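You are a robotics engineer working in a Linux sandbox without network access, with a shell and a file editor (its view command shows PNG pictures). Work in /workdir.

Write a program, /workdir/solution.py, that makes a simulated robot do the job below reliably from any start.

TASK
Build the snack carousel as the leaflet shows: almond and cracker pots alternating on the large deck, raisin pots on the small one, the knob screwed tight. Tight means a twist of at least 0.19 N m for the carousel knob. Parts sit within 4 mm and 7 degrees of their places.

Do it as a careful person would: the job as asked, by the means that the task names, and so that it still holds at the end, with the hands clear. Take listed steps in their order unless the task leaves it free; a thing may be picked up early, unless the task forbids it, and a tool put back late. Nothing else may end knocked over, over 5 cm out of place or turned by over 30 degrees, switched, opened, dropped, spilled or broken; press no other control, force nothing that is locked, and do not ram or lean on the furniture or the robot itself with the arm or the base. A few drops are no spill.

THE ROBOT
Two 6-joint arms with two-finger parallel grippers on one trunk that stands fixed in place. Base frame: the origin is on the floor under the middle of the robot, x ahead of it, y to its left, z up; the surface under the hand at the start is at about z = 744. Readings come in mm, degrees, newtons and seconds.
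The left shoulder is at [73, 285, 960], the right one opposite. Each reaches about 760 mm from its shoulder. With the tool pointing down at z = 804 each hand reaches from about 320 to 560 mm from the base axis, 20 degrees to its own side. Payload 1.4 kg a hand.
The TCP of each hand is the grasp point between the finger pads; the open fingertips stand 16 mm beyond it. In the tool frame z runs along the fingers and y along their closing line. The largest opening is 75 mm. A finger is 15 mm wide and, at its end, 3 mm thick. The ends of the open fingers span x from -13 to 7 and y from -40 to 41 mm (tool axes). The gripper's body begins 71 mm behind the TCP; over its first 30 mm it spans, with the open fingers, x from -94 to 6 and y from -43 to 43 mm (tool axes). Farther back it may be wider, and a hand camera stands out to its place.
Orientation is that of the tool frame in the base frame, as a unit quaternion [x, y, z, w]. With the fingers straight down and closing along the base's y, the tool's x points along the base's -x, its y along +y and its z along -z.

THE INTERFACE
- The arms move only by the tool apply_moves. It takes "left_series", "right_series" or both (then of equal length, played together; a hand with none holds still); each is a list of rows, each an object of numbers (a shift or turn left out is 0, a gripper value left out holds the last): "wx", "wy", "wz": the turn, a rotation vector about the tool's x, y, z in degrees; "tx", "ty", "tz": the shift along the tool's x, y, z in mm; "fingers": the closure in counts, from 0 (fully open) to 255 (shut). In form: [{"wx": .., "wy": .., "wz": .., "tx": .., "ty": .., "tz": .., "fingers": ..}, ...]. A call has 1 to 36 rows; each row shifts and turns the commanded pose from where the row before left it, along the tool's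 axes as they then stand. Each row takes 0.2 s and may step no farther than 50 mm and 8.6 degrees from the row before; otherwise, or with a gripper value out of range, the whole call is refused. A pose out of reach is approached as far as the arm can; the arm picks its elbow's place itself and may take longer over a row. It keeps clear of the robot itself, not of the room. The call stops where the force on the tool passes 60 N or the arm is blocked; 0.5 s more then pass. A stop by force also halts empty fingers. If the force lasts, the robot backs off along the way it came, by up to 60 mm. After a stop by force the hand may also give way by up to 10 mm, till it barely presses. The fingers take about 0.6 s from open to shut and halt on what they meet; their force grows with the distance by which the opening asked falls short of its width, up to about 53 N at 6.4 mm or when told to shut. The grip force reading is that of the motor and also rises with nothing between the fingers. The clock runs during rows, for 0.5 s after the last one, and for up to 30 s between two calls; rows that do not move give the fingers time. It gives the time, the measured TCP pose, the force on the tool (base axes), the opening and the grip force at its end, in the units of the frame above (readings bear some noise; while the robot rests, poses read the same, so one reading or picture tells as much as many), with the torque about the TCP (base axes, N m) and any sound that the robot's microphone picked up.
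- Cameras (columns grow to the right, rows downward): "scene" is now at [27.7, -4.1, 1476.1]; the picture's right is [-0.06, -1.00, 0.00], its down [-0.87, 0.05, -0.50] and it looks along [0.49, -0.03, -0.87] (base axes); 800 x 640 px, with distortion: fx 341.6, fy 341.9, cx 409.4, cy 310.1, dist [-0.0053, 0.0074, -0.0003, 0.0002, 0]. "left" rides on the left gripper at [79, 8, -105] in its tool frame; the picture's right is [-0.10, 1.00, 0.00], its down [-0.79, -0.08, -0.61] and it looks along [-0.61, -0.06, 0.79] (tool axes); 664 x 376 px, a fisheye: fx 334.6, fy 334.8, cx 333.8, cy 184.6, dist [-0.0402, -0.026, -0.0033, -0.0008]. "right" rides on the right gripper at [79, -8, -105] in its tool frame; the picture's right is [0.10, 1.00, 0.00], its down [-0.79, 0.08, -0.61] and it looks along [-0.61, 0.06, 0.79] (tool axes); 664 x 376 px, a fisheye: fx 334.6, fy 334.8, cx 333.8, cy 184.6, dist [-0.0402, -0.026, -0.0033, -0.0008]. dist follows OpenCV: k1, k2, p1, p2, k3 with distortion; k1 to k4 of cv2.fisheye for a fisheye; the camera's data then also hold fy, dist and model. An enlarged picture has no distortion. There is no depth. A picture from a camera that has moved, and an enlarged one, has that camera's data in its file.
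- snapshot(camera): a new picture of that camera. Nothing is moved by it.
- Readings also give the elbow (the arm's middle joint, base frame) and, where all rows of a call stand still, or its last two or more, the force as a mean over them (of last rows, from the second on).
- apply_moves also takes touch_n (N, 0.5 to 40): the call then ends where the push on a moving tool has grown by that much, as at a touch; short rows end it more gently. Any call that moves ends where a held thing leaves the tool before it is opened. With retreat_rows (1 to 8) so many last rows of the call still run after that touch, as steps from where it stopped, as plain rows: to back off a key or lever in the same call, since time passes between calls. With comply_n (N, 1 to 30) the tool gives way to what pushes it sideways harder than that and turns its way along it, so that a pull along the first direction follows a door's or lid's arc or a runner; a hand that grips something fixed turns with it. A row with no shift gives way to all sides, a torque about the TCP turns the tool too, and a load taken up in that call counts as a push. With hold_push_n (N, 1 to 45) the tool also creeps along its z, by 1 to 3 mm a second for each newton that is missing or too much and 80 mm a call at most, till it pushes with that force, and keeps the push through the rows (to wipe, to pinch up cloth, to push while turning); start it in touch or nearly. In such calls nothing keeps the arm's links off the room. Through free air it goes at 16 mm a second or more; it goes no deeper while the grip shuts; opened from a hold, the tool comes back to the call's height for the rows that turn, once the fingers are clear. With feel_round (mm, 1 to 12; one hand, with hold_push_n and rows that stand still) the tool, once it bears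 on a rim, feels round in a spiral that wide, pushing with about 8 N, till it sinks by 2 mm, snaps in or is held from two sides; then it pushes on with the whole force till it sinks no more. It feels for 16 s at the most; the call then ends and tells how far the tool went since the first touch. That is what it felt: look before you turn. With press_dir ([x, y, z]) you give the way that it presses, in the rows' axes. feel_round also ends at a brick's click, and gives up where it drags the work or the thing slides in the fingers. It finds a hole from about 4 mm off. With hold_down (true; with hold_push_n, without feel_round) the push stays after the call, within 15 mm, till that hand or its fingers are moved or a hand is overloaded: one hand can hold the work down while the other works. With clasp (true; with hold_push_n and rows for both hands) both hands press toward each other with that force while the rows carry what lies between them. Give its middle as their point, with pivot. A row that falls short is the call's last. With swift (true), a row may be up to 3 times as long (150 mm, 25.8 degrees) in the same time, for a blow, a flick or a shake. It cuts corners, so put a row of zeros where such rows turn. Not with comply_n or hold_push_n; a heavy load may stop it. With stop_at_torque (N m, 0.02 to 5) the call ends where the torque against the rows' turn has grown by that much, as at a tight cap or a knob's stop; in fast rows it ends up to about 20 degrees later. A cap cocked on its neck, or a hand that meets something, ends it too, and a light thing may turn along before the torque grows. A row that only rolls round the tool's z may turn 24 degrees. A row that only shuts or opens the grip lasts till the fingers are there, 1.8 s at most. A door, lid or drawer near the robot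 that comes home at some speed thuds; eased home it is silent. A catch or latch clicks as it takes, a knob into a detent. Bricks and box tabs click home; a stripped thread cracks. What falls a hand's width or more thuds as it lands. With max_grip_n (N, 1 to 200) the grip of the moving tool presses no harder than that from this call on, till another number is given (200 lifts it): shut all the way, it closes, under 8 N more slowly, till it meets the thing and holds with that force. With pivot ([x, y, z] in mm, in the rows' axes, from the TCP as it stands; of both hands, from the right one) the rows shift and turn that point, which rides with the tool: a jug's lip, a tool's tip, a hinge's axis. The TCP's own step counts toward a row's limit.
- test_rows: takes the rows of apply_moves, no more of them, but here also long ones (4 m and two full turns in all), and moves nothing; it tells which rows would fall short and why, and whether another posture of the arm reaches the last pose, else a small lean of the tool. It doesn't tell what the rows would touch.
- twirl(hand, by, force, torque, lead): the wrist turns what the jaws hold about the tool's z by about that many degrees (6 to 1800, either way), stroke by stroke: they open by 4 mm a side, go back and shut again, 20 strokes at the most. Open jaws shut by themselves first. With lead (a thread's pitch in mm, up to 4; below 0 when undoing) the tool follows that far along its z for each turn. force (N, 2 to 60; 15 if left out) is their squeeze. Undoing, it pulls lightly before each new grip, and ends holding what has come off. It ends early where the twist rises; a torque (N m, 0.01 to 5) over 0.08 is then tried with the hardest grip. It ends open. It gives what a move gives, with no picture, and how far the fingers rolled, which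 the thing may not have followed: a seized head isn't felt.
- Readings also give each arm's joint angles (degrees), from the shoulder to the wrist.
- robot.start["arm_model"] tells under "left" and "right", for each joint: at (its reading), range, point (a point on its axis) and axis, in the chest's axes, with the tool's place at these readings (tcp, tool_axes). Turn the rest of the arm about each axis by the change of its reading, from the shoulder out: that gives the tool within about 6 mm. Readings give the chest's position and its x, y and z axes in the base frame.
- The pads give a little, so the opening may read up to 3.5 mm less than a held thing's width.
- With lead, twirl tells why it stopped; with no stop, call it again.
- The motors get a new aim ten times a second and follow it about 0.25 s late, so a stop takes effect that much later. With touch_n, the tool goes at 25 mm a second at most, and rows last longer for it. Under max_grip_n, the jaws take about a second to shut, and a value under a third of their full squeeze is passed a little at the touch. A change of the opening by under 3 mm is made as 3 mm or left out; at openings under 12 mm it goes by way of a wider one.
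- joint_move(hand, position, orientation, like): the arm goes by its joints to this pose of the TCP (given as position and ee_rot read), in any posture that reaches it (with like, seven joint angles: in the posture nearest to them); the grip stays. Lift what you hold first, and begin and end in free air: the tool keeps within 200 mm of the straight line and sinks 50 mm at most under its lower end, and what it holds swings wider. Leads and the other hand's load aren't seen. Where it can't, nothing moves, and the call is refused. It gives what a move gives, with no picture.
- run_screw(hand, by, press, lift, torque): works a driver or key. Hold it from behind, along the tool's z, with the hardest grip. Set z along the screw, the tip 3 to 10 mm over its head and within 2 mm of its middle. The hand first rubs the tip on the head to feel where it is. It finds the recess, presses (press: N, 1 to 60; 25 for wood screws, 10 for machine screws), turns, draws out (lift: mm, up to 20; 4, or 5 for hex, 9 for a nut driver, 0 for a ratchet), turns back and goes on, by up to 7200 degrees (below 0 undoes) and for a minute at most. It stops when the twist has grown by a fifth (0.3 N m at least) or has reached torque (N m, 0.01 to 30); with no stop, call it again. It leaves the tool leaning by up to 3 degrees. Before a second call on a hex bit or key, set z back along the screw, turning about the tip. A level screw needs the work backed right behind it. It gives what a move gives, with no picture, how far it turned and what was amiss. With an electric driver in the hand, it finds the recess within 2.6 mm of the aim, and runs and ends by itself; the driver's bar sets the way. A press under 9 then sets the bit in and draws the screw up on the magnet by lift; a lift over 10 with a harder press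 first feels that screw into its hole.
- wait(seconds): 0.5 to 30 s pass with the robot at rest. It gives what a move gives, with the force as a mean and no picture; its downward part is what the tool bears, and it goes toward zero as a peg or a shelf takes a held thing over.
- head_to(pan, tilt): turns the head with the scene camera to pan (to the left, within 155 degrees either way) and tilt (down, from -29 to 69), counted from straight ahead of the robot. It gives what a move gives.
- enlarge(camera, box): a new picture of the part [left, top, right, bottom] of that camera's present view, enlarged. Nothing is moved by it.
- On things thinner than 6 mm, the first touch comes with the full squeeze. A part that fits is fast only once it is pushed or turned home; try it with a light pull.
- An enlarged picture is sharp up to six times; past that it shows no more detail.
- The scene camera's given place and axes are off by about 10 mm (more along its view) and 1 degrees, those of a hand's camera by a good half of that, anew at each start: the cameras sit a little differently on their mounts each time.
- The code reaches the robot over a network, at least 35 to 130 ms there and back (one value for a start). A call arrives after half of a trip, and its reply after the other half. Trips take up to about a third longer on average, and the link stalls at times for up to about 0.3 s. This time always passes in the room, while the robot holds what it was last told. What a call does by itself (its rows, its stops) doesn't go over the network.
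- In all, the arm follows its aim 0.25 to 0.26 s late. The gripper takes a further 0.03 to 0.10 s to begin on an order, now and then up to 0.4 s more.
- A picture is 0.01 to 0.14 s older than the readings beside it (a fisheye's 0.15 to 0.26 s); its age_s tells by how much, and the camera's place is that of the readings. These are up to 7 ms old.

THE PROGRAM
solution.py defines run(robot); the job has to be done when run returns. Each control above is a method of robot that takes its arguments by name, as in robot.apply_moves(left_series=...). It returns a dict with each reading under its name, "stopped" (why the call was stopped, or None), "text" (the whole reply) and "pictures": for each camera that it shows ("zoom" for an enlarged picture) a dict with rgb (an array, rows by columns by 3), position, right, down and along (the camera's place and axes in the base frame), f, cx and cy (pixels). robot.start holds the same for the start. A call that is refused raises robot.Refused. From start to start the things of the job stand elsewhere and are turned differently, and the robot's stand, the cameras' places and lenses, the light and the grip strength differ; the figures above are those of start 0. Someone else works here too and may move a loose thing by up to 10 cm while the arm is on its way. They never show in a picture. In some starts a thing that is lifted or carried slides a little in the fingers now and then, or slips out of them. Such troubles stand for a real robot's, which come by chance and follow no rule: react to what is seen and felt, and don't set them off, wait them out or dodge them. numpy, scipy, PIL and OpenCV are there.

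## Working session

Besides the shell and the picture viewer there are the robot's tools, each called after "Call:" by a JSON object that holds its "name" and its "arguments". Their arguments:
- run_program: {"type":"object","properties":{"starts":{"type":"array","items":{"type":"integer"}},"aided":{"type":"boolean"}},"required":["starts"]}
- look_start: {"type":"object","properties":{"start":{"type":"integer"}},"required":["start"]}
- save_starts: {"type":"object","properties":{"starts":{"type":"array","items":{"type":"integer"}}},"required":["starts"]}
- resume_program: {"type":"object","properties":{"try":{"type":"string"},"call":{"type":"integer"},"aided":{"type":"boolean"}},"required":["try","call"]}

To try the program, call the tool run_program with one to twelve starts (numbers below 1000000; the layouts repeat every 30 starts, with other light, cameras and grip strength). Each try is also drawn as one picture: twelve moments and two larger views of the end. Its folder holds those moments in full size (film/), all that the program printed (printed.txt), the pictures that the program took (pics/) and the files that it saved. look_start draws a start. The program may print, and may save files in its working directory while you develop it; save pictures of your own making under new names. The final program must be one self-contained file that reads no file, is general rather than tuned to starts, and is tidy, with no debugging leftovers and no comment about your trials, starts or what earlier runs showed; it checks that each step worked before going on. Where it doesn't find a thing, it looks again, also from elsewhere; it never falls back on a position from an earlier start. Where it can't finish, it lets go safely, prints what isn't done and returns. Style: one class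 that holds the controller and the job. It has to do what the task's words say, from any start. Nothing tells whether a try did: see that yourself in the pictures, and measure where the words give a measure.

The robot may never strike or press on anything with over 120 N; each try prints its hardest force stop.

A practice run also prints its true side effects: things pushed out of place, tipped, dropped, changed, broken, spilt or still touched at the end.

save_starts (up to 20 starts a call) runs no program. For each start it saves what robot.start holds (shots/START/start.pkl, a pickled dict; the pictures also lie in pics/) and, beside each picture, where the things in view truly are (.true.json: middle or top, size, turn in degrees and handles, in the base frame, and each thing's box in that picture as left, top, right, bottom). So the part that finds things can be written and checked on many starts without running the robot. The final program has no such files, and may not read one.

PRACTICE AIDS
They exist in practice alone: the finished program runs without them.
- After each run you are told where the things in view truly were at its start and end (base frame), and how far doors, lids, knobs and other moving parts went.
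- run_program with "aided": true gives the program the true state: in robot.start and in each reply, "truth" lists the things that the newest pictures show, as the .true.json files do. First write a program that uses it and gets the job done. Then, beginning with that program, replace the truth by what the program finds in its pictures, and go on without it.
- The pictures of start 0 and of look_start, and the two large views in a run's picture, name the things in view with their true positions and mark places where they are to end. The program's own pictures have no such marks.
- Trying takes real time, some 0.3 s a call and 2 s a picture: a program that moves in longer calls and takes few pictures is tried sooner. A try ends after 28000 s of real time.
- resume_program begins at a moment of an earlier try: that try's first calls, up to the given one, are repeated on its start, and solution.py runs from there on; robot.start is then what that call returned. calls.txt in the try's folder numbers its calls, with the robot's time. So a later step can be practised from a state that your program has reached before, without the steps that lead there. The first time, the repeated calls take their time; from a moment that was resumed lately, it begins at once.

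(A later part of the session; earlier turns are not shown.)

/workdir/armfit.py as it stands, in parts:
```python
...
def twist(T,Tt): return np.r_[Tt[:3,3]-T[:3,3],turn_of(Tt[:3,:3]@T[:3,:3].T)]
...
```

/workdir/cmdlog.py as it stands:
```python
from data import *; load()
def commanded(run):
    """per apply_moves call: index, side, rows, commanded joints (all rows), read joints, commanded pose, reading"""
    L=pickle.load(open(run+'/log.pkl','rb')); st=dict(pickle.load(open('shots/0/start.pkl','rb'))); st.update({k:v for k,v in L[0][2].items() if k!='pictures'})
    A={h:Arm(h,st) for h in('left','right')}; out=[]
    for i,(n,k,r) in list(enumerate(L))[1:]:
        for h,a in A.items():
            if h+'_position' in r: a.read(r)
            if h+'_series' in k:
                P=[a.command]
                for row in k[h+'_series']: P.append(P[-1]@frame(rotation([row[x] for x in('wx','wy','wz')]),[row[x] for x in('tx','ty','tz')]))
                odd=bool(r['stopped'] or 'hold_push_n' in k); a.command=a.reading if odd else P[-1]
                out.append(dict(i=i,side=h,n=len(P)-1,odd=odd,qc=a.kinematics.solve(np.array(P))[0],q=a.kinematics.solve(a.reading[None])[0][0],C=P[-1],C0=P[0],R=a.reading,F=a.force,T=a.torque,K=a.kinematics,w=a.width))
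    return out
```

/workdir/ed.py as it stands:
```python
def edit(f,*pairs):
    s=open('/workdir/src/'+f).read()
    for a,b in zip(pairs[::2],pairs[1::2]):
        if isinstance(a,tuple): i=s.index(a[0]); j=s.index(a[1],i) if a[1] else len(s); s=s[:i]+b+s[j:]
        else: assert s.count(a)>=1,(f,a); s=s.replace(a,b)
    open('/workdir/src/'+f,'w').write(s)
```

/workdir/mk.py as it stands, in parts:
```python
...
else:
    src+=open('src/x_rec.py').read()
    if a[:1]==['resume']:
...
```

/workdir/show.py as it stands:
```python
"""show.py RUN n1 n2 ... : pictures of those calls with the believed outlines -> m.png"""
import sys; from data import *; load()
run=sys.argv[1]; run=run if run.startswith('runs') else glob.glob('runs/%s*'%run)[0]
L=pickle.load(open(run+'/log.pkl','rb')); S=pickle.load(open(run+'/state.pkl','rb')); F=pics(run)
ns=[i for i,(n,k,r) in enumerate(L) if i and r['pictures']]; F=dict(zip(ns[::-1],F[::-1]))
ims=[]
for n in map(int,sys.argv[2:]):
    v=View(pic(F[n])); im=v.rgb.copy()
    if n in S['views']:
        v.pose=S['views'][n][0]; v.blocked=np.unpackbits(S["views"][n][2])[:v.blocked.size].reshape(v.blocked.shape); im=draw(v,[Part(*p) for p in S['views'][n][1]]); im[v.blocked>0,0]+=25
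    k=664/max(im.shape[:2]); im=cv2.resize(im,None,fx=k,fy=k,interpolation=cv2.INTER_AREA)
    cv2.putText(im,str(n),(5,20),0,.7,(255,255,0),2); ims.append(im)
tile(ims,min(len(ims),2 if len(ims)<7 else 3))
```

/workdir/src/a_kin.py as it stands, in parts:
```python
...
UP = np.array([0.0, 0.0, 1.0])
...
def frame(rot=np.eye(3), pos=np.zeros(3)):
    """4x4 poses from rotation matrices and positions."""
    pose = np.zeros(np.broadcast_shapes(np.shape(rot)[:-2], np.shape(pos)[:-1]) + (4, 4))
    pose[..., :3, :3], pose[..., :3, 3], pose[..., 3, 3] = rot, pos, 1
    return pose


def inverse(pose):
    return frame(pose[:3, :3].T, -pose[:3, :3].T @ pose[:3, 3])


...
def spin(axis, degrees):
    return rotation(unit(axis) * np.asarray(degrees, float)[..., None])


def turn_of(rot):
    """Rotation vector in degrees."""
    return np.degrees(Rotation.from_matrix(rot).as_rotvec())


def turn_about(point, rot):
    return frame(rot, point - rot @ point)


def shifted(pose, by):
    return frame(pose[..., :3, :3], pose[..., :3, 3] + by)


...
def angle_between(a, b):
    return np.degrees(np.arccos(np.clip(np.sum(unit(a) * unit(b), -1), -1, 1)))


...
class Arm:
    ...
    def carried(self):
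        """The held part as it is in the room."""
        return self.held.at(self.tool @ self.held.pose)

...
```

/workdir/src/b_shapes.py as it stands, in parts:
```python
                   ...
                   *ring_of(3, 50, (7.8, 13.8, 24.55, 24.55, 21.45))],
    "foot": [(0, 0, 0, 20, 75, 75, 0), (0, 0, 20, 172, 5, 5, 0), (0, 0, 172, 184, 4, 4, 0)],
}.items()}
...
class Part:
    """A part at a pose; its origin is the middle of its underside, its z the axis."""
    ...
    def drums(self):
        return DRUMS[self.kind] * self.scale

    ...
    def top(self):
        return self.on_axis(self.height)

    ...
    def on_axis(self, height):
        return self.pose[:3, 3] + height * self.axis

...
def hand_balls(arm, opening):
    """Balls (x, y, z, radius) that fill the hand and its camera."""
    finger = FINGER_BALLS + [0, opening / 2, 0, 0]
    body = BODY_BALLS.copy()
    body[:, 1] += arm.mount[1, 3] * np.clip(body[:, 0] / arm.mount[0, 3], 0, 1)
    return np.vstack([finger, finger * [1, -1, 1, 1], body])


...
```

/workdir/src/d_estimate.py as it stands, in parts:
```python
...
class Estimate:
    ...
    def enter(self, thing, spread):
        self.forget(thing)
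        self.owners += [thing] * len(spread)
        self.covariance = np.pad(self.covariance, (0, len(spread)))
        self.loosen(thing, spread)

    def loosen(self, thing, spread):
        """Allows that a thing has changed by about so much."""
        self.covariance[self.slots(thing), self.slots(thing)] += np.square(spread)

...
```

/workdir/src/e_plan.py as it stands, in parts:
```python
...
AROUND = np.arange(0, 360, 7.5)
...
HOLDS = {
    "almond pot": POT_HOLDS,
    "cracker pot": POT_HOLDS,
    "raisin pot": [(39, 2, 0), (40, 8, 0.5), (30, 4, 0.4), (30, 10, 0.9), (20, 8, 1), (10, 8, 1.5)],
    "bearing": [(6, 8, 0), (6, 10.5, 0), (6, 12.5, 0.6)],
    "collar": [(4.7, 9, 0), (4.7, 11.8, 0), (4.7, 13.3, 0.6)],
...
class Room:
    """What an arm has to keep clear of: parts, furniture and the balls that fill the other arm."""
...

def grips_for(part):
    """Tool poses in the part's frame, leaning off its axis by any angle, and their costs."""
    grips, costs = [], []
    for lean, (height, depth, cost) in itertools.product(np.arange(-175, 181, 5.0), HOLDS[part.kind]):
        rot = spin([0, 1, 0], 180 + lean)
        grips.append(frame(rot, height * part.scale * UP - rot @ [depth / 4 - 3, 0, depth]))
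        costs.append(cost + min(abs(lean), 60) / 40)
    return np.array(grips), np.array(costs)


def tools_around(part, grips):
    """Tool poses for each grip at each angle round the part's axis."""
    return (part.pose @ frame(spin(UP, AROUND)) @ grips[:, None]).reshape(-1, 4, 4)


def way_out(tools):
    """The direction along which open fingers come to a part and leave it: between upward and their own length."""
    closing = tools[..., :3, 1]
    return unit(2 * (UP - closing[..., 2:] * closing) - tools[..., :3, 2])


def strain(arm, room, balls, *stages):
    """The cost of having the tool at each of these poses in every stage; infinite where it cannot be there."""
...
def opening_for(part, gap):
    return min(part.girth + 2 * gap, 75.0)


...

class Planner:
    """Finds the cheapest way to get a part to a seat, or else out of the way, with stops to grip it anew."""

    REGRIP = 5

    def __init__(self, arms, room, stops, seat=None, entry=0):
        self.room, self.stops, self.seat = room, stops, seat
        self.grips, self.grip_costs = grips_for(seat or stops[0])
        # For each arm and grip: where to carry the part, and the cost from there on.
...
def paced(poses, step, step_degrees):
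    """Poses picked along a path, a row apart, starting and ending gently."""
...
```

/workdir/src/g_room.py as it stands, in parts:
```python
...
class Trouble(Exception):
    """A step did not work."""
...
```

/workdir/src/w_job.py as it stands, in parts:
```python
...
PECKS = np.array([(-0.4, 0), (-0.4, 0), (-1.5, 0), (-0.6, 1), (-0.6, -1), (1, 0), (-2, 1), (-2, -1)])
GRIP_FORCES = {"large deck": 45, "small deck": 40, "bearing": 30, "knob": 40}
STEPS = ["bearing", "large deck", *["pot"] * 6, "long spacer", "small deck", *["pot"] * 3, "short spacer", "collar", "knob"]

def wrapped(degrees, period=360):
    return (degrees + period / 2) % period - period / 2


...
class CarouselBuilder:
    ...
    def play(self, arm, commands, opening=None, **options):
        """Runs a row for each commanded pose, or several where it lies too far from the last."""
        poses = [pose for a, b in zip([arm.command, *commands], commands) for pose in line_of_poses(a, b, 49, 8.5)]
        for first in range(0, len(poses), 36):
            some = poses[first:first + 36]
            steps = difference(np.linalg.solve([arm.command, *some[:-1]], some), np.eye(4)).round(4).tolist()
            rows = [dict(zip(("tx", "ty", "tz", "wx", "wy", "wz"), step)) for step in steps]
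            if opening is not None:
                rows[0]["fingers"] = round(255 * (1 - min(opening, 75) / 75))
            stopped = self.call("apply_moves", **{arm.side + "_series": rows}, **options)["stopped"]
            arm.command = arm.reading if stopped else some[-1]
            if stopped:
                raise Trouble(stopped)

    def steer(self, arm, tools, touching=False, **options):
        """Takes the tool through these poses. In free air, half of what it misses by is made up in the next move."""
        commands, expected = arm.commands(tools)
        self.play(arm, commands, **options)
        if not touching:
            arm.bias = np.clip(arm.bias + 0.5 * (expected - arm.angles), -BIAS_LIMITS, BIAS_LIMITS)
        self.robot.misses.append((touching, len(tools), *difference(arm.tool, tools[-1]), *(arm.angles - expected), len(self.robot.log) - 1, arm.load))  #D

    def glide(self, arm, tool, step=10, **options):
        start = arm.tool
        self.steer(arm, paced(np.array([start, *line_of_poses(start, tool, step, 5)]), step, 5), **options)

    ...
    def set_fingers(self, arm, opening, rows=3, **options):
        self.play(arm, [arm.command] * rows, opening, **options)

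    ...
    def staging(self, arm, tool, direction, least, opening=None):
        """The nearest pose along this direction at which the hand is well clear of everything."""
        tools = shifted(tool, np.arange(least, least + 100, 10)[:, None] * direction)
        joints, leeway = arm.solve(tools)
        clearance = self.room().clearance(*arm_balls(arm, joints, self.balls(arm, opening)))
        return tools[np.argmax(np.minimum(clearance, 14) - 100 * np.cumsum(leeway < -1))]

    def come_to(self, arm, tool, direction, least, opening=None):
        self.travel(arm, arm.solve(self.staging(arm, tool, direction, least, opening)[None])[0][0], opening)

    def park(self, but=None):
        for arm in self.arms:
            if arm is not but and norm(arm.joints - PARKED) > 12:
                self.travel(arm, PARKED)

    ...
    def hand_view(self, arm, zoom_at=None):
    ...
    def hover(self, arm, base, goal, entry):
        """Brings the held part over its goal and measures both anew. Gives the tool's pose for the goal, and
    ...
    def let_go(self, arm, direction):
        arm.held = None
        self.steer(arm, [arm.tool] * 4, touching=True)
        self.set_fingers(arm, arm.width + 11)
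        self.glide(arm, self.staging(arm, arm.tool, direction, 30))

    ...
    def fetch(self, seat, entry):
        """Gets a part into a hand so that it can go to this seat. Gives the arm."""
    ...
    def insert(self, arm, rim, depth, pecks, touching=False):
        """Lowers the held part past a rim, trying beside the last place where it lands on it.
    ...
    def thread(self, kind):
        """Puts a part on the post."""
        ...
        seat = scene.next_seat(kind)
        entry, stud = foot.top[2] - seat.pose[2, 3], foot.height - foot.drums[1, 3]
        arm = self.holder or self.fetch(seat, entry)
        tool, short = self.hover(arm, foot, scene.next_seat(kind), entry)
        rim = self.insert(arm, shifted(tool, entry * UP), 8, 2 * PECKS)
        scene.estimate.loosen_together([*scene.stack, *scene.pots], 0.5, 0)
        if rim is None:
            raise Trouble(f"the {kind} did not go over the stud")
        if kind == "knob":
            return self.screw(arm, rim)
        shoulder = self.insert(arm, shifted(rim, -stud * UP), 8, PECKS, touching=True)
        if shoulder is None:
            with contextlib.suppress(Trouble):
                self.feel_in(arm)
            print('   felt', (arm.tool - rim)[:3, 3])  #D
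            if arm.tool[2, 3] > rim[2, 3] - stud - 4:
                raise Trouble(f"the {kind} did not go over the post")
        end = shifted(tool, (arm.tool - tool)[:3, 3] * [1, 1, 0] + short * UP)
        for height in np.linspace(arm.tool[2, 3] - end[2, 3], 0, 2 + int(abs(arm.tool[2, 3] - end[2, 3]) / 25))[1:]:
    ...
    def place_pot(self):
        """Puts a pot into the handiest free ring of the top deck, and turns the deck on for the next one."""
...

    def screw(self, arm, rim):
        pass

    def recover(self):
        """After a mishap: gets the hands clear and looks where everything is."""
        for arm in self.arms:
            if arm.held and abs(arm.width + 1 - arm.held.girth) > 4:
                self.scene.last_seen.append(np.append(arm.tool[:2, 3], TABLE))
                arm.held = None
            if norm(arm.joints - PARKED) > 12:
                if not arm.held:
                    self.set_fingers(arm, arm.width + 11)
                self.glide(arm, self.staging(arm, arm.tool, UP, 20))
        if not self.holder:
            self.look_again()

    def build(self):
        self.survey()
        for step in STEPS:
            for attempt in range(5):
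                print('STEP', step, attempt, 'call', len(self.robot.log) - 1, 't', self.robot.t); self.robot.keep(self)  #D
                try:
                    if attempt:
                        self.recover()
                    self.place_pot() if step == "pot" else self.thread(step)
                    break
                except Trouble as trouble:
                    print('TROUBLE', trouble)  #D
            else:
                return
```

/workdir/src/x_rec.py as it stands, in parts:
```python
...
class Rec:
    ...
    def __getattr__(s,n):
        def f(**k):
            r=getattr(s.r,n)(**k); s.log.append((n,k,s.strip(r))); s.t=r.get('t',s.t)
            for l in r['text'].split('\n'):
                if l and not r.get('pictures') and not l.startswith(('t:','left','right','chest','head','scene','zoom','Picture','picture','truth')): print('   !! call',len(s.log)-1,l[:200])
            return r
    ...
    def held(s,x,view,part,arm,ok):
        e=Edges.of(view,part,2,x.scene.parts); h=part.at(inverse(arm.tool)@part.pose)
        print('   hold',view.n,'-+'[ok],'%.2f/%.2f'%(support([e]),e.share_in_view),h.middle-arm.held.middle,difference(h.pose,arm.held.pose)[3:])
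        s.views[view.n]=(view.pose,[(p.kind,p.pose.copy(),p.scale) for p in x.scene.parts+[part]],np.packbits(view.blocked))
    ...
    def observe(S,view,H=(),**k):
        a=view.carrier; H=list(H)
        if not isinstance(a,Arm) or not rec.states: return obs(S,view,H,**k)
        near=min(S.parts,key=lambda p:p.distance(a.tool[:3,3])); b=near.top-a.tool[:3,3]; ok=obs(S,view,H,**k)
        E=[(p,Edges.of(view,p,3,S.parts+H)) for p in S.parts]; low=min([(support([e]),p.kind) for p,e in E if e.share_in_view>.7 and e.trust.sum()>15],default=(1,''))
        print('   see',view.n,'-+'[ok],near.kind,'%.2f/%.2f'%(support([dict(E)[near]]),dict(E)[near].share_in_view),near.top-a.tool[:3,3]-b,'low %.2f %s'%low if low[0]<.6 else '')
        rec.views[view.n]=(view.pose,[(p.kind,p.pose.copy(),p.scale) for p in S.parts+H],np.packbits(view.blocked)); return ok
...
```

```bash
cd /workdir && cat > lg.sh <<'E'
#!/bin/bash
# lg.sh RUN [from-regex] [lines]
grep -v "stops so far" runs/$1/printed.txt | grep -v "^   see.* + .*\] $" | grep -v '^ *$' | cut -c1-150 | sed -n "/${2:-.}/,\$p" | head -${3:-100}
E
chmod +x lg.sh; ./lg.sh 016_start19 'STEP' 130 | grep -v slide
```

```text
STEP bearing 0 call 62 t 104.4
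 plan right bearing [ 389. -211.  755.] tilt 0 lean 25 hold 2 cost 7.5 take 2.8 stops 0 seat
  closed 50.8/51.2 [ 0.  -0.3  0.9]
   hold 81 + 0.48/0.35 [ 0.7  0.  -0.9] [-0.1  0.1 -0. ]
   hold 78 + 0.50/0.33 [ 0.7  0.1 -0.9] [-0.2  0.1 -0.1]
   hold 75 + 0.71/0.83 [ 1.3  0.2 -0.2] [0.1 0.4 0.1]
   peck [-0.7 -0.5] [-0.5  0.1 -8.3]
   peck [-0.3 -0.2] [ 0.   0.1 -7.5]
STEP large deck 0 call 98 t 183.7
 plan right large deck [360. 245. 770.] tilt 0 lean -60 hold 0 cost 3.5 take 2.9 stops 0 seat
  closed 31.0/32.1 [ 0.7  0.6 -0.1]
   hold 116 + 0.87/0.94 [-1.6  0.   0.3] [-0.4 -0.4 -0.8]
   see 113 + small deck 0.00/0.00 [0.5 0.1 0.2] low 0.39 almond pot
   hold 113 + 0.81/0.85 [-1.5  0.1  0.4] [-0.4 -0.4 -0.8]
   hold 110 + 0.69/0.84 [-0.4  0.1  0.6] [-0.4 -0.3 -0.7]
   peck [-0.7 -0.4] [-0.6  0.1 -6.3]
   peck [-0.3 -0.2] [ 1.8  1.2 -0.1]
   peck [-0.3 -0.2] [ 0.5  0.2 -5.6]
STEP pot 0 call 137 t 251.3
 plan right cracker pot [ 467. -198.  782.] tilt 0 lean 0 hold 0 cost 1.8 take 1.3 stops 0 seat
   see 140 + cracker pot 0.08/1.00 [-0.2 -1.1 -0.6] low 0.08 cracker pot
TROUBLE the cracker pot is not where it was
STEP pot 1 call 140 t 260.2
  find cracker pot 1.04/0
 plan right cracker pot [ 409. -225.  782.] tilt 0 lean 0 hold 0 cost 1.7 take 1.3 stops 0 seat
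  closed 50.8/51.5 [-0.7 -0.3 -1.5]
   hold 169 + 0.78/0.67 [-0.7  0.   0.7] [-0.3  0.1  0. ]
   peck [-0.7 -0.4] [-0.6 -0.6 -6.9]
   turn 22 of 26 share 0.2 [-4.3  1.6  0.2]
   pot sits [ 0.6 -0.3 -0.3] 0.6
STEP pot 0 call 177 t 319.1
 plan right almond pot [ 389. -392.  781.] tilt 0 lean 0 hold 0 cost 1.8 take 1.3 stops 0 seat
  closed 50.5/51.5 [-0.6 -0.3 -1.9]
   !! call 185 heard: thud
   !! call 185 stopped in row 6 (right hand): the held thing left the tool; the commanded pose is now the measured one
TROUBLE stopped in row 6 (right hand): the held thing left the tool; the commanded pose is now the measured one
STEP pot 1 call 185 t 340.1
  find almond pot 0.38/41 0.48/16 0.22/0 0.56/18 0.46/86 0.46/0 0.43/18 0.17/87 0.31/17 0.47/17
  find almond pot 0.38/41 0.48/16 0.22/0 0.56/18 0.46/86 0.46/0 0.43/18 0.17/87 0.31/17 0.47/17
 plan right almond pot [ 499. -288.  782.] tilt 0 lean 0 hold 0 cost 1.8 take 1.3 stops 0 seat
  closed 50.8/51.4 [ 0.  -0.  -0.1]
   hold 217 + 0.79/0.68 [ 0.6 -0.1  2.6] [ 0.2  1.8 -0.1]
   peck [-0.6 -0.5] [ 0.6 -0.6 -5.3]
   turn 54 of 58 share 0.0 [-4.3  0.1  0.3]
   pot sits [ 1.2  1.  -0.8] 1.5
STEP pot 0 call 226 t 422.0
 plan right cracker pot [ 583. -264.  781.] tilt 0 lean 15 hold 0 cost 2.4 take 2.0 stops 0 seat
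  closed 50.5/51.3 [ 0.3 -0.1 -0.1]
   hold 237 + 0.82/0.68 [ 1.  -0.  -1.3] [0.2 0.8 0. ]
   peck [-0.6 -0.5] [-0.3 -1.1 -7.9]
   turn 61 of 64 share 0.2 [-3.2  2.2  0. ]
   pot sits [ 0.2 -0.  -0.4] 1.1
STEP pot 0 call 246 t 458.1
 plan right almond pot [ 584. -433.  781.] tilt 0 lean 20 hold 0 cost 2.5 take 2.1 stops 0 seat
  closed 50.8/51.2 [-0.2 -0.   0.8]
   hold 257 + 0.87/0.67 [-1.1 -0.  -0.9] [-0.  -4.5 -0.3]
   peck [-0.6 -0.5] [-1.   0.6 -5.6]
   turn 61 of 63 share 0.0 [-1.5  1.4  3.5]
   see 265 + foot 0.58/0.05 [ 0.9  0.3 -0.3] low 0.15 almond pot
   pot sits [-1.2 -2.9 -0. ] 0.5
STEP pot 0 call 265 t 493.7
 plan right cracker pot [ 594. -330.  781.] tilt 0 lean 20 hold 0 cost 2.5 take 2.1 stops 0 seat
  closed 50.5/51.2 [-0.2  1.7 -0.1]
   see 280 + almond pot 0.19/0.67 [-2.7  1.4 -0.6] low 0.34 cracker pot
   hold 280 + 0.84/0.74 [-1.7 -0.1  8. ] [-0.1 -2.  -0.2]
   peck [-0.6 -0.5] [-0.4 -0.  -6.5]
   turn 73 of 77 share 0.0 [-4.   2.2 -0.2]
   see 288 + cracker pot 0.91/0.97 [ 0.4  0.5 -0.6] low 0.27 almond pot
   pot sits [ 0.5 -0.3  0.2] 1.3
STEP pot 0 call 288 t 542.6
 plan right almond pot [ 618. -145.  777.] tilt 20 lean -45 hold 0 cost 3.1 take 2.5 stops 0 seat
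   see 291 + almond pot 0.59/0.95 [-6.2 -4.7 -1.6] low 0.59 almond pot
  closed 0.0/51.2 [ 0.4  0.2 -0.6]
TROUBLE the fingers missed the almond pot
STEP pot 1 call 296 t 561.9
   see 308 - almond pot 0.00/0.00 [-0.  0.  0.] low 0.43 raisin pot
   see 314 - almond pot 0.28/0.43 [-0.  0. -0.] low 0.25 raisin pot
  find almond pot 0.47/11 0.33/0 0.22/25 0.47/15 0.45/0 0.12/90 0.41/84 0.17/92 0.23/179 0.44/44
  find almond pot 0.47/11 0.33/0 0.22/25 0.47/15 0.45/0 0.12/90 0.41/84 0.17/92 0.23/179 0.44/44
   see 323 + foot 0.71/0.24 [-0.5 -0.2 -0.3] low 0.22 almond pot
   see 326 + foot 0.78/0.18 [-0.9  0.3  0.3] low 0.28 raisin pot
   see 329 + foot 0.69/0.14 [ 0.2 -0.6 -0.6] low 0.59 almond pot
   see 338 + foot 0.68/0.22 [-0.9 -0.  -1. ] low 0.19 almond pot
  find almond pot 0.30/66 0.45/19 0.33/88 0.25/15 0.30/91 0.48/0 0.77/0 0.29/0 0.24/47 0.22/0
  find almond pot 0.30/66 0.45/19 0.33/88 0.25/15 0.30/91 0.48/0 0.77/0 0.29/0 0.24/47 0.22/0
TROUBLE no almond pot is in sight
STEP pot 2 call 338 t 630.5
  find almond pot 0.54/12 0.51/0 0.18/89 0.55/17 0.20/93 0.45/0 0.14/87 0.76/0 0.23/178 0.20/48
  find almond pot 0.54/12 0.51/0 0.18/89 0.55/17 0.20/93 0.45/0 0.14/87 0.76/0 0.23/178 0.20/48
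   see 365 + foot 0.50/0.02 [ 0.  -0.  -0.4] low 0.29 almond pot
   see 374 - foot 0.00/0.00 [-0.  0.  0.] low 0.27 raisin pot
   see 380 + foot 0.79/0.25 [-0.4 -0.1 -0.3] low 0.48 cracker pot
  find almond pot 0.43/0 0.60/18 0.28/19 0.45/0 0.20/15 0.81/0 0.15/48 0.20/22 0.36/17 0.20/94
  find almond pot 0.43/0 0.60/18 0.28/19 0.45/0 0.20/15 0.81/0 0.15/48 0.20/22 0.36/17 0.20/94
 plan right almond pot [ 619. -146.  779.] tilt 19 lean -50 hold 0 cost 3.3 take 2.8 stops 0 seat
   see 383 - almond pot 0.41/0.95 [-0.   0.1  0. ] low 0.41 almond pot
  closed 0.0/51.3 [-2.   0.4 -4.2]
TROUBLE the fingers missed the almond pot
STEP pot 3 call 388 t 750.7
   see 400 + almond pot 0.17/0.78 [-0.1 -0.4 -0.4] low 0.17 almond pot
   see 403 + almond pot 0.56/0.69 [ 0.   0.4 -0.3] low 0.35 cracker pot
  find almond pot 0.37/71 0.15/95 0.24/12 0.59/18 0.45/0 0.44/90 0.13/89 0.13/91 0.34/41 0.23/0
  find almond pot 0.37/71 0.15/95 0.24/12 0.59/18 0.45/0 0.44/90 0.13/89 0.13/91 0.34/41 0.23/0
 plan right almond pot [ 621. -143.  778.] tilt 19 lean -55 hold 0 cost 3.4 take 2.8 stops 0 seat
   see 409 - almond pot 0.37/0.94 [ 0.1  0.  -0. ] low 0.37 almond pot
  closed 0.0/51.3 [-1.4  0.4 -0.9]
TROUBLE the fingers missed the almond pot
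STEP pot 4 call 414 t 807.6
   see 429 + almond pot 0.21/0.99 [-0.   0.5 -0.1] low 0.21 almond pot
   see 432 - almond pot 0.40/0.58 [ 0. -0.  0.] low 0.43 short spacer
  find almond pot 0.30/15 0.18/172 0.46/0 0.15/89 0.35/16 0.23/0 0.23/0 0.20/88 0.15/94 0.19/25
  find almond pot 0.30/15 0.18/172 0.46/0 0.15/89 0.35/16 0.23/0 0.23/0 0.20/88 0.15/94 0.19/25
   see 444 + foot 0.56/0.08 [-0.8 -1.1 -0.4] low 0.53 almond pot
   see 456 + foot 0.67/0.19 [-0.4  0.3 -0.5] low 0.40 cracker pot
  find almond pot 0.41/19 0.29/19 0.42/15 0.46/0 0.51/19 0.20/0 0.79/0 0.12/0 0.11/90 0.14/90
  find almond pot 0.41/19 0.29/19 0.42/15 0.46/0 0.51/19 0.20/0 0.79/0 0.12/0 0.11/90 0.14/90
TROUBLE no almond pot is in sight
END t 881.4 real 1066 cpu 174
```

View /workdir/runs/016_start19/film.png

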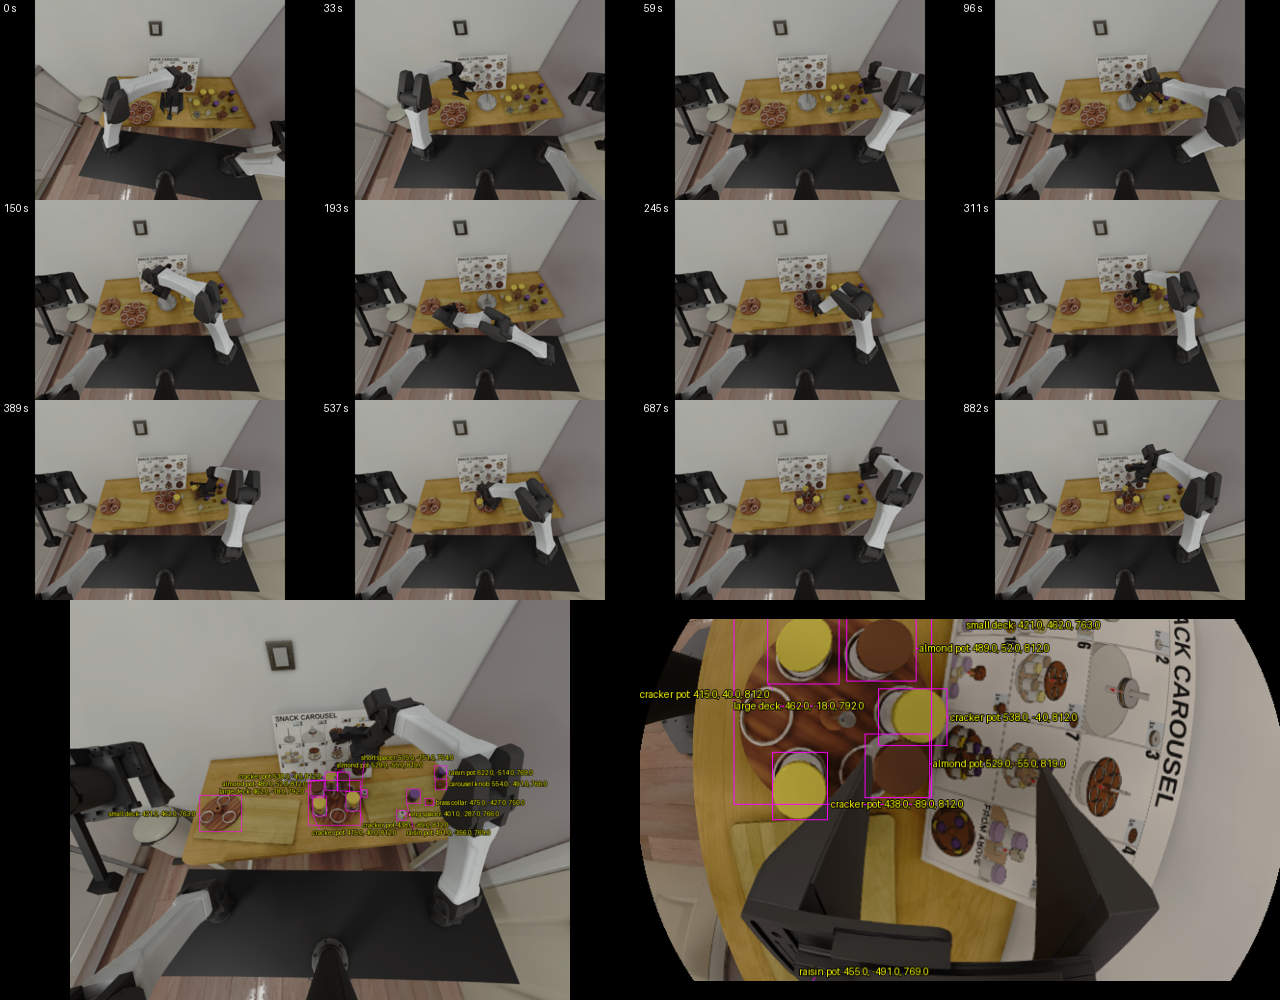

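```bash
cd /workdir && cat > t.py <<'E'
from cmdlog import *
for run,rng in(('runs/015_start19',range(68,71)),('runs/016_start19',[*range(183,186),*range(251,265)])):
  for d in commanded(run):
    if d['i'] in rng: print(d['i'],d['n'],d['R'][:3,3],(d['C']-d['C0'])[:3,3].round(1),'err',(d['R']-d['C'])[:3,3].round(1),d['w'],d['F'])
E
python3 t.py; python3 show.py 016_start19 257 265 280 291
```

```text
68 7 [ 387.  -212.2  759.7] [0. 0. 0.] err [0.2 0.8 2.5] 49.8 [-0.1  0.3  1.9]
69 5 [ 384.7 -212.1  786.4] [ 1.9  1.4 34.1] err [-4.  -0.5 -5. ] 49.8 [-1.  -0.3 -2. ]
70 18 [ 394.2 -203.5  861.1] [ 74.2 182.5 173. ] err [ -68.7 -174.4 -103.3] 3.8 [ 2.7  1.6 -0.4]
183 7 [ 386.4 -387.8  798.5] [0. 0. 0.] err [-0.2 -0.6 -0.8] 50.5 [ 0.8 -0.5  0.8]
184 5 [ 385.3 -387.8  827.5] [ 2.6 -0.8 34.4] err [-3.9  0.1 -6.2] 50.5 [ 0.1  0.7 -2.1]
185 19 [ 413.5 -332.8  907.7] [ 11.1 327.5  33.2] err [  13.3 -272.4   40.8] 14.8 [-4.7  0.  -0.2]
251 6 [ 578.2 -432.   801.6] [  0.4  -2.3 -22.2] err [1.2 1.2 4.3] 61.5 [-0.3 -0.4  0.6]
252 7 [ 578.  -432.1  801.2] [0. 0. 0.] err [1.  1.1 3.9] 50.8 [-1.4  0.   0.7]
253 5 [ 576.6 -431.4  828.5] [ 3.7 -0.7 41.2] err [ -4.1   2.6 -10.1] 50.8 [ 6.5  0.  -2.7]
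254 23 [396.8 -54.3 869.5] [-180.9  379.5   32.9] err [-3.   0.2 -1.9] 50.8 [-0.7  0.4 -1.4]
255 3 [398.2 -55.1 856.4] [  1.   -0.7 -12. ] err [-2.7  0.1 -3. ] 50.8 [ 0.9  2.5 -1.5]
258 4 [397.6 -53.4 847.1] [-0.9  2.2 -9.2] err [-2.4 -0.3 -3.1] 50.8 [-0.4 -0.1 -1.8]
259 6 [397.3 -52.3 838. ] [ -0.2   0.5 -11.8] err [-2.5  0.3 -0.4] 50.8 [-0.5 -0.1  0.2]
260 16 [ 452.2 -104.5  839. ] [ 57.  -51.9   0.4] err [-4.5 -0.   0.2] 50.8 [-0.7 -1.2 -0.2]
261 4 [ 452.1 -104.6  839. ] [-3.6 -1.2 -0.5] err [-1.   1.   0.8] 50.8 [-0.6  0.4  1.2]
262 3 [ 452.1 -104.6  839. ] [0. 0. 0.] err [-1.   1.   0.8] 61.8 [ 0.   1.1 -0.2]
263 9 [ 452.8 -106.1  910.3] [ 0.7  0.2 75.6] err [-1.  -0.7 -3.5] 61.8 [-2.9 -1.6 -0.6]
```

View /workdir/m.png

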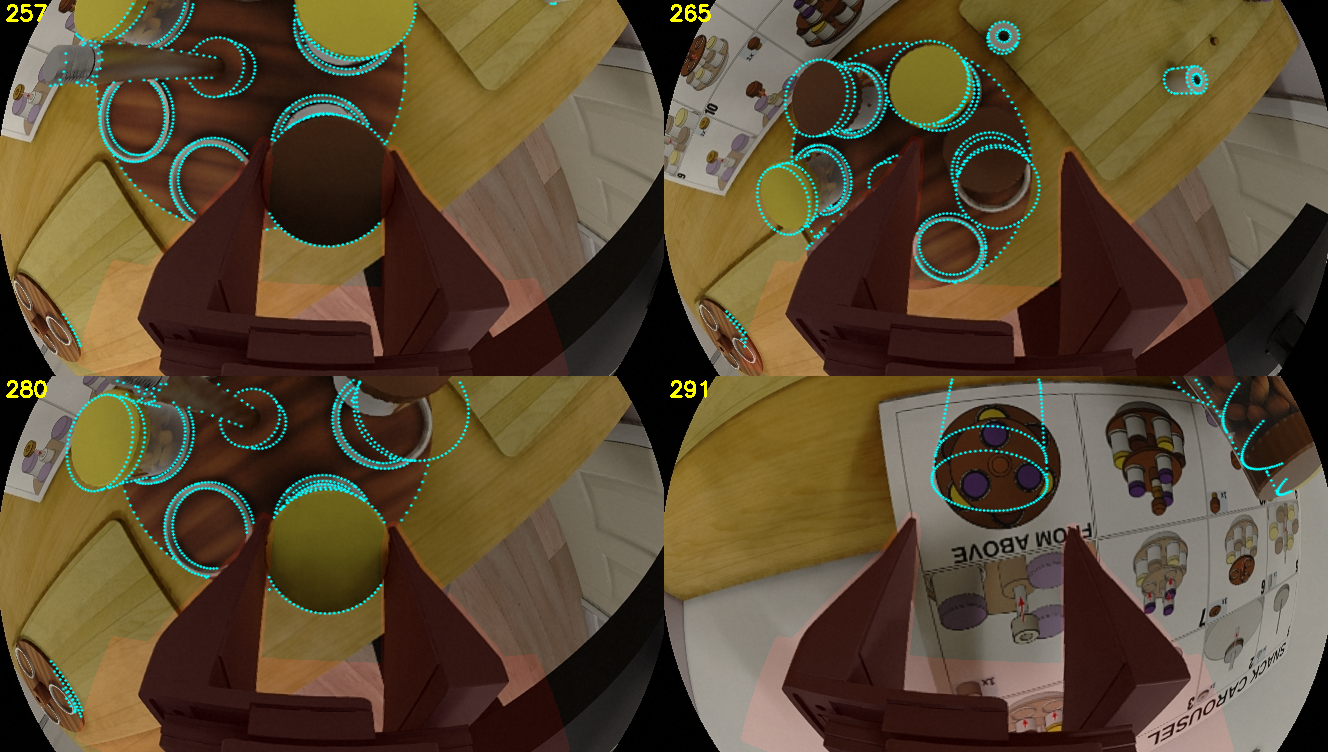

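```bash
cd /workdir
cat > t.py <<'E'
from ed import edit
edit('b_shapes.py','(0, 0, 172, 184, 4, 4, 0)','(0, 0, 172, 186, 3.8, 3.8, 0)')
edit('e_plan.py','''class Planner:''','''def longest_stroke(arm, room, knob, grips):
    """The grip that turns the knob farthest in one stroke, placed where the stroke begins, and its degrees."""
    tools = tools_around(knob, grips)
    balls = hand_balls(arm, opening_for(knob, 10)) + [0, 0, 0, 4]
    free = strain(arm, room, balls, shifted(tools, 3 * UP), shifted(tools, -8 * UP)).reshape(len(grips), -1) < 3
    runs = np.cumprod([np.roll(free, i, 1) for i in range(21)], 0).sum(0)
    i, j = np.unravel_index(np.argmax(runs - 3 * grips[:, 2, 2, None] * free), runs.shape)
    return frame(spin(UP, AROUND[j])) @ grips[i], (runs[i, j] - 1) * AROUND[1]


class Planner:''')
edit('w_job.py',
'''            if stopped:
                raise Trouble(stopped)
''','''            if stopped:
                raise Trouble(stopped)
''',
'''        if kind == "knob":
            return self.screw(arm, rim)
''','',
('    def screw(self','    def recover'),'''    def twist(self, arm, tool, degrees, pace, **options):
        """Turns the tool clockwise about the post, from this pose on."""
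        angles = np.linspace(0, -degrees, 2 + int(abs(degrees) / 2))
        self.steer(arm, paced(turn_about(self.scene.foot.top, spin(UP, angles)) @ tool, 10, pace), **options)

    def start_knob(self):
        """Sets the knob on the stud and gives it a first turn."""
        scene, foot = self.scene, self.scene.foot
        knob = Part("knob", frame(pos=foot.top - LEAD_IN * UP), scene.scale)
        arm = self.holder or self.fetch(knob, LEAD_IN)
        tool, _ = self.hover(arm, foot, knob, LEAD_IN)
        if self.insert(arm, shifted(tool, LEAD_IN * UP), LEAD_IN + 1, 1.5 * PECKS) is None:
            raise Trouble("the knob did not go onto the stud")
        knob, start = arm.carried, arm.tool
        grip, degrees = longest_stroke(arm, self.room(), knob, inverse(arm.held.pose)[None])
        back = wrapped(turn_of((knob.pose @ grip @ inverse(start))[:3, :3])[2])
        print('   first', back, degrees)  #D
        self.twist(arm, shifted(start, -3 * UP), -back, 6, touching=True)
        self.twist(arm, shifted(knob.pose @ grip, -6 * UP), degrees, 6, touching=True)
        print('   sank', arm.carried.top - knob.top, arm.torque, arm.force)  #D
        knob.pose = frame(pos=[*foot.top[:2], arm.carried.pose[2, 3]])
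        scene.stack.append(knob)
        scene.estimate.enter(knob, [0.5, 0.5, 1, 2, 2, 0])
        self.let_go(arm, UP)

    def tighten_knob(self):
        scene, foot, knob = self.scene, self.scene.foot, self.scene.stack[-1]
        room = Room([part for part in scene.parts if part is not knob], scene.furniture)
        grips = np.array([grip_on(knob, lean, *HOLDS["knob"][0][:2]) for lean in range(-70, 31, 5)])
        arm, (grip, degrees) = max(((arm, longest_stroke(arm, room, knob, grips)) for arm in self.arms), key=lambda way: way[1][1])
        print('   strokes', arm.side, degrees, angle_between(grip[:3, 2], -UP))  #D
        opening = opening_for(knob, 9)
        self.park(but=arm)
        tool = shifted(grip, knob.pose[:3, 3])
        self.come_to(arm, tool, way_out(tool), 25, opening)
        for stroke in range(45):
            self.glide(arm, shifted(grip, knob.pose[:3, 3]), 6)
            scene.estimate.loosen(knob, [0, 0, 0.5, 0.3, 0.3, 0])
            scene.observe(self.hand_view(arm), search=True)
            tool = shifted(grip, knob.pose[:3, 3])
            self.set_fingers(arm, 0, 5, max_grip_n=25)
            start, stopped = arm.tool, None
            try:
                self.twist(arm, shifted(tool, -4 * UP), degrees, 6, touching=True, stop_at_torque=0.3)
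            except Trouble as trouble:
                stopped = trouble
            turned = -turn_of((arm.tool @ inverse(start))[:3, :3])[2]
            print('   stroke %d gap %.1f tilt %.1f w %.1f turned %.0f' % (stroke, knob.pose[2, 3] - foot.on_axis(foot.drums[1, 3])[2], knob.tilt, arm.width, turned), (arm.tool - start)[:3, 3], (arm.torque * 100), arm.force, stopped)  #D
            self.set_fingers(arm, opening)
            self.twist(arm, turn_about(foot.top, spin(UP, -turned)) @ tool, -turned, 7.3)
            knob.pose = shifted(knob.pose, -turned / 360 * 1.5 * UP)
            self.count = getattr(self, 'count', 0) + 1 if stopped else 0  #D
            if self.count == 3: break  #D
        self.glide(arm, self.staging(arm, arm.tool, way_out(arm.tool), 25))
        self.park()

''',
'''GRIP_FORCES = {''','''LEAD_IN = 4.3  # How far the knob goes onto the stud before its thread begins.
GRIP_FORCES = {''',
'''"collar", "knob"]''','''"collar", "knob", "tight"]''',
'''self.place_pot() if step == "pot" else self.thread(step)''','''{"pot": self.place_pot, "knob": self.start_knob, "tight": self.tighten_knob}.get(step, lambda: self.thread(step))()''')
edit('e_plan.py',('def grips_for','def tools_around'),'''def grip_on(part, lean, height, depth):
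    """The tool's pose in the part's frame."""
    rot = spin([0, 1, 0], 180 + lean)
    return frame(rot, height * part.scale * UP - rot @ [depth / 4 - 3, 0, depth])


def grips_for(part):
    """Grips that lean off the part's axis by any angle, and their costs."""
    choices = list(itertools.product(range(-175, 181, 5), HOLDS[part.kind]))
    return (np.array([grip_on(part, lean, *hold[:2]) for lean, hold in choices]),
            np.array([hold[2] + min(abs(lean), 60) / 40 for lean, hold in choices]))


''')
edit('x_rec.py',"'picture','truth'","'picture','truth','stops so far'")
E
python3 t.py; cat > src/x7.py <<'E'
STEPS[:]=['knob','tight']
E
python3 mk.py src/x7.py; grep -h "left the tool" runs/01[0-4]*/printed.txt | head
```

```text
   !! call 50 stopped in row 5 (right hand): the held thing left the tool; the commanded pose is now the measured one
```

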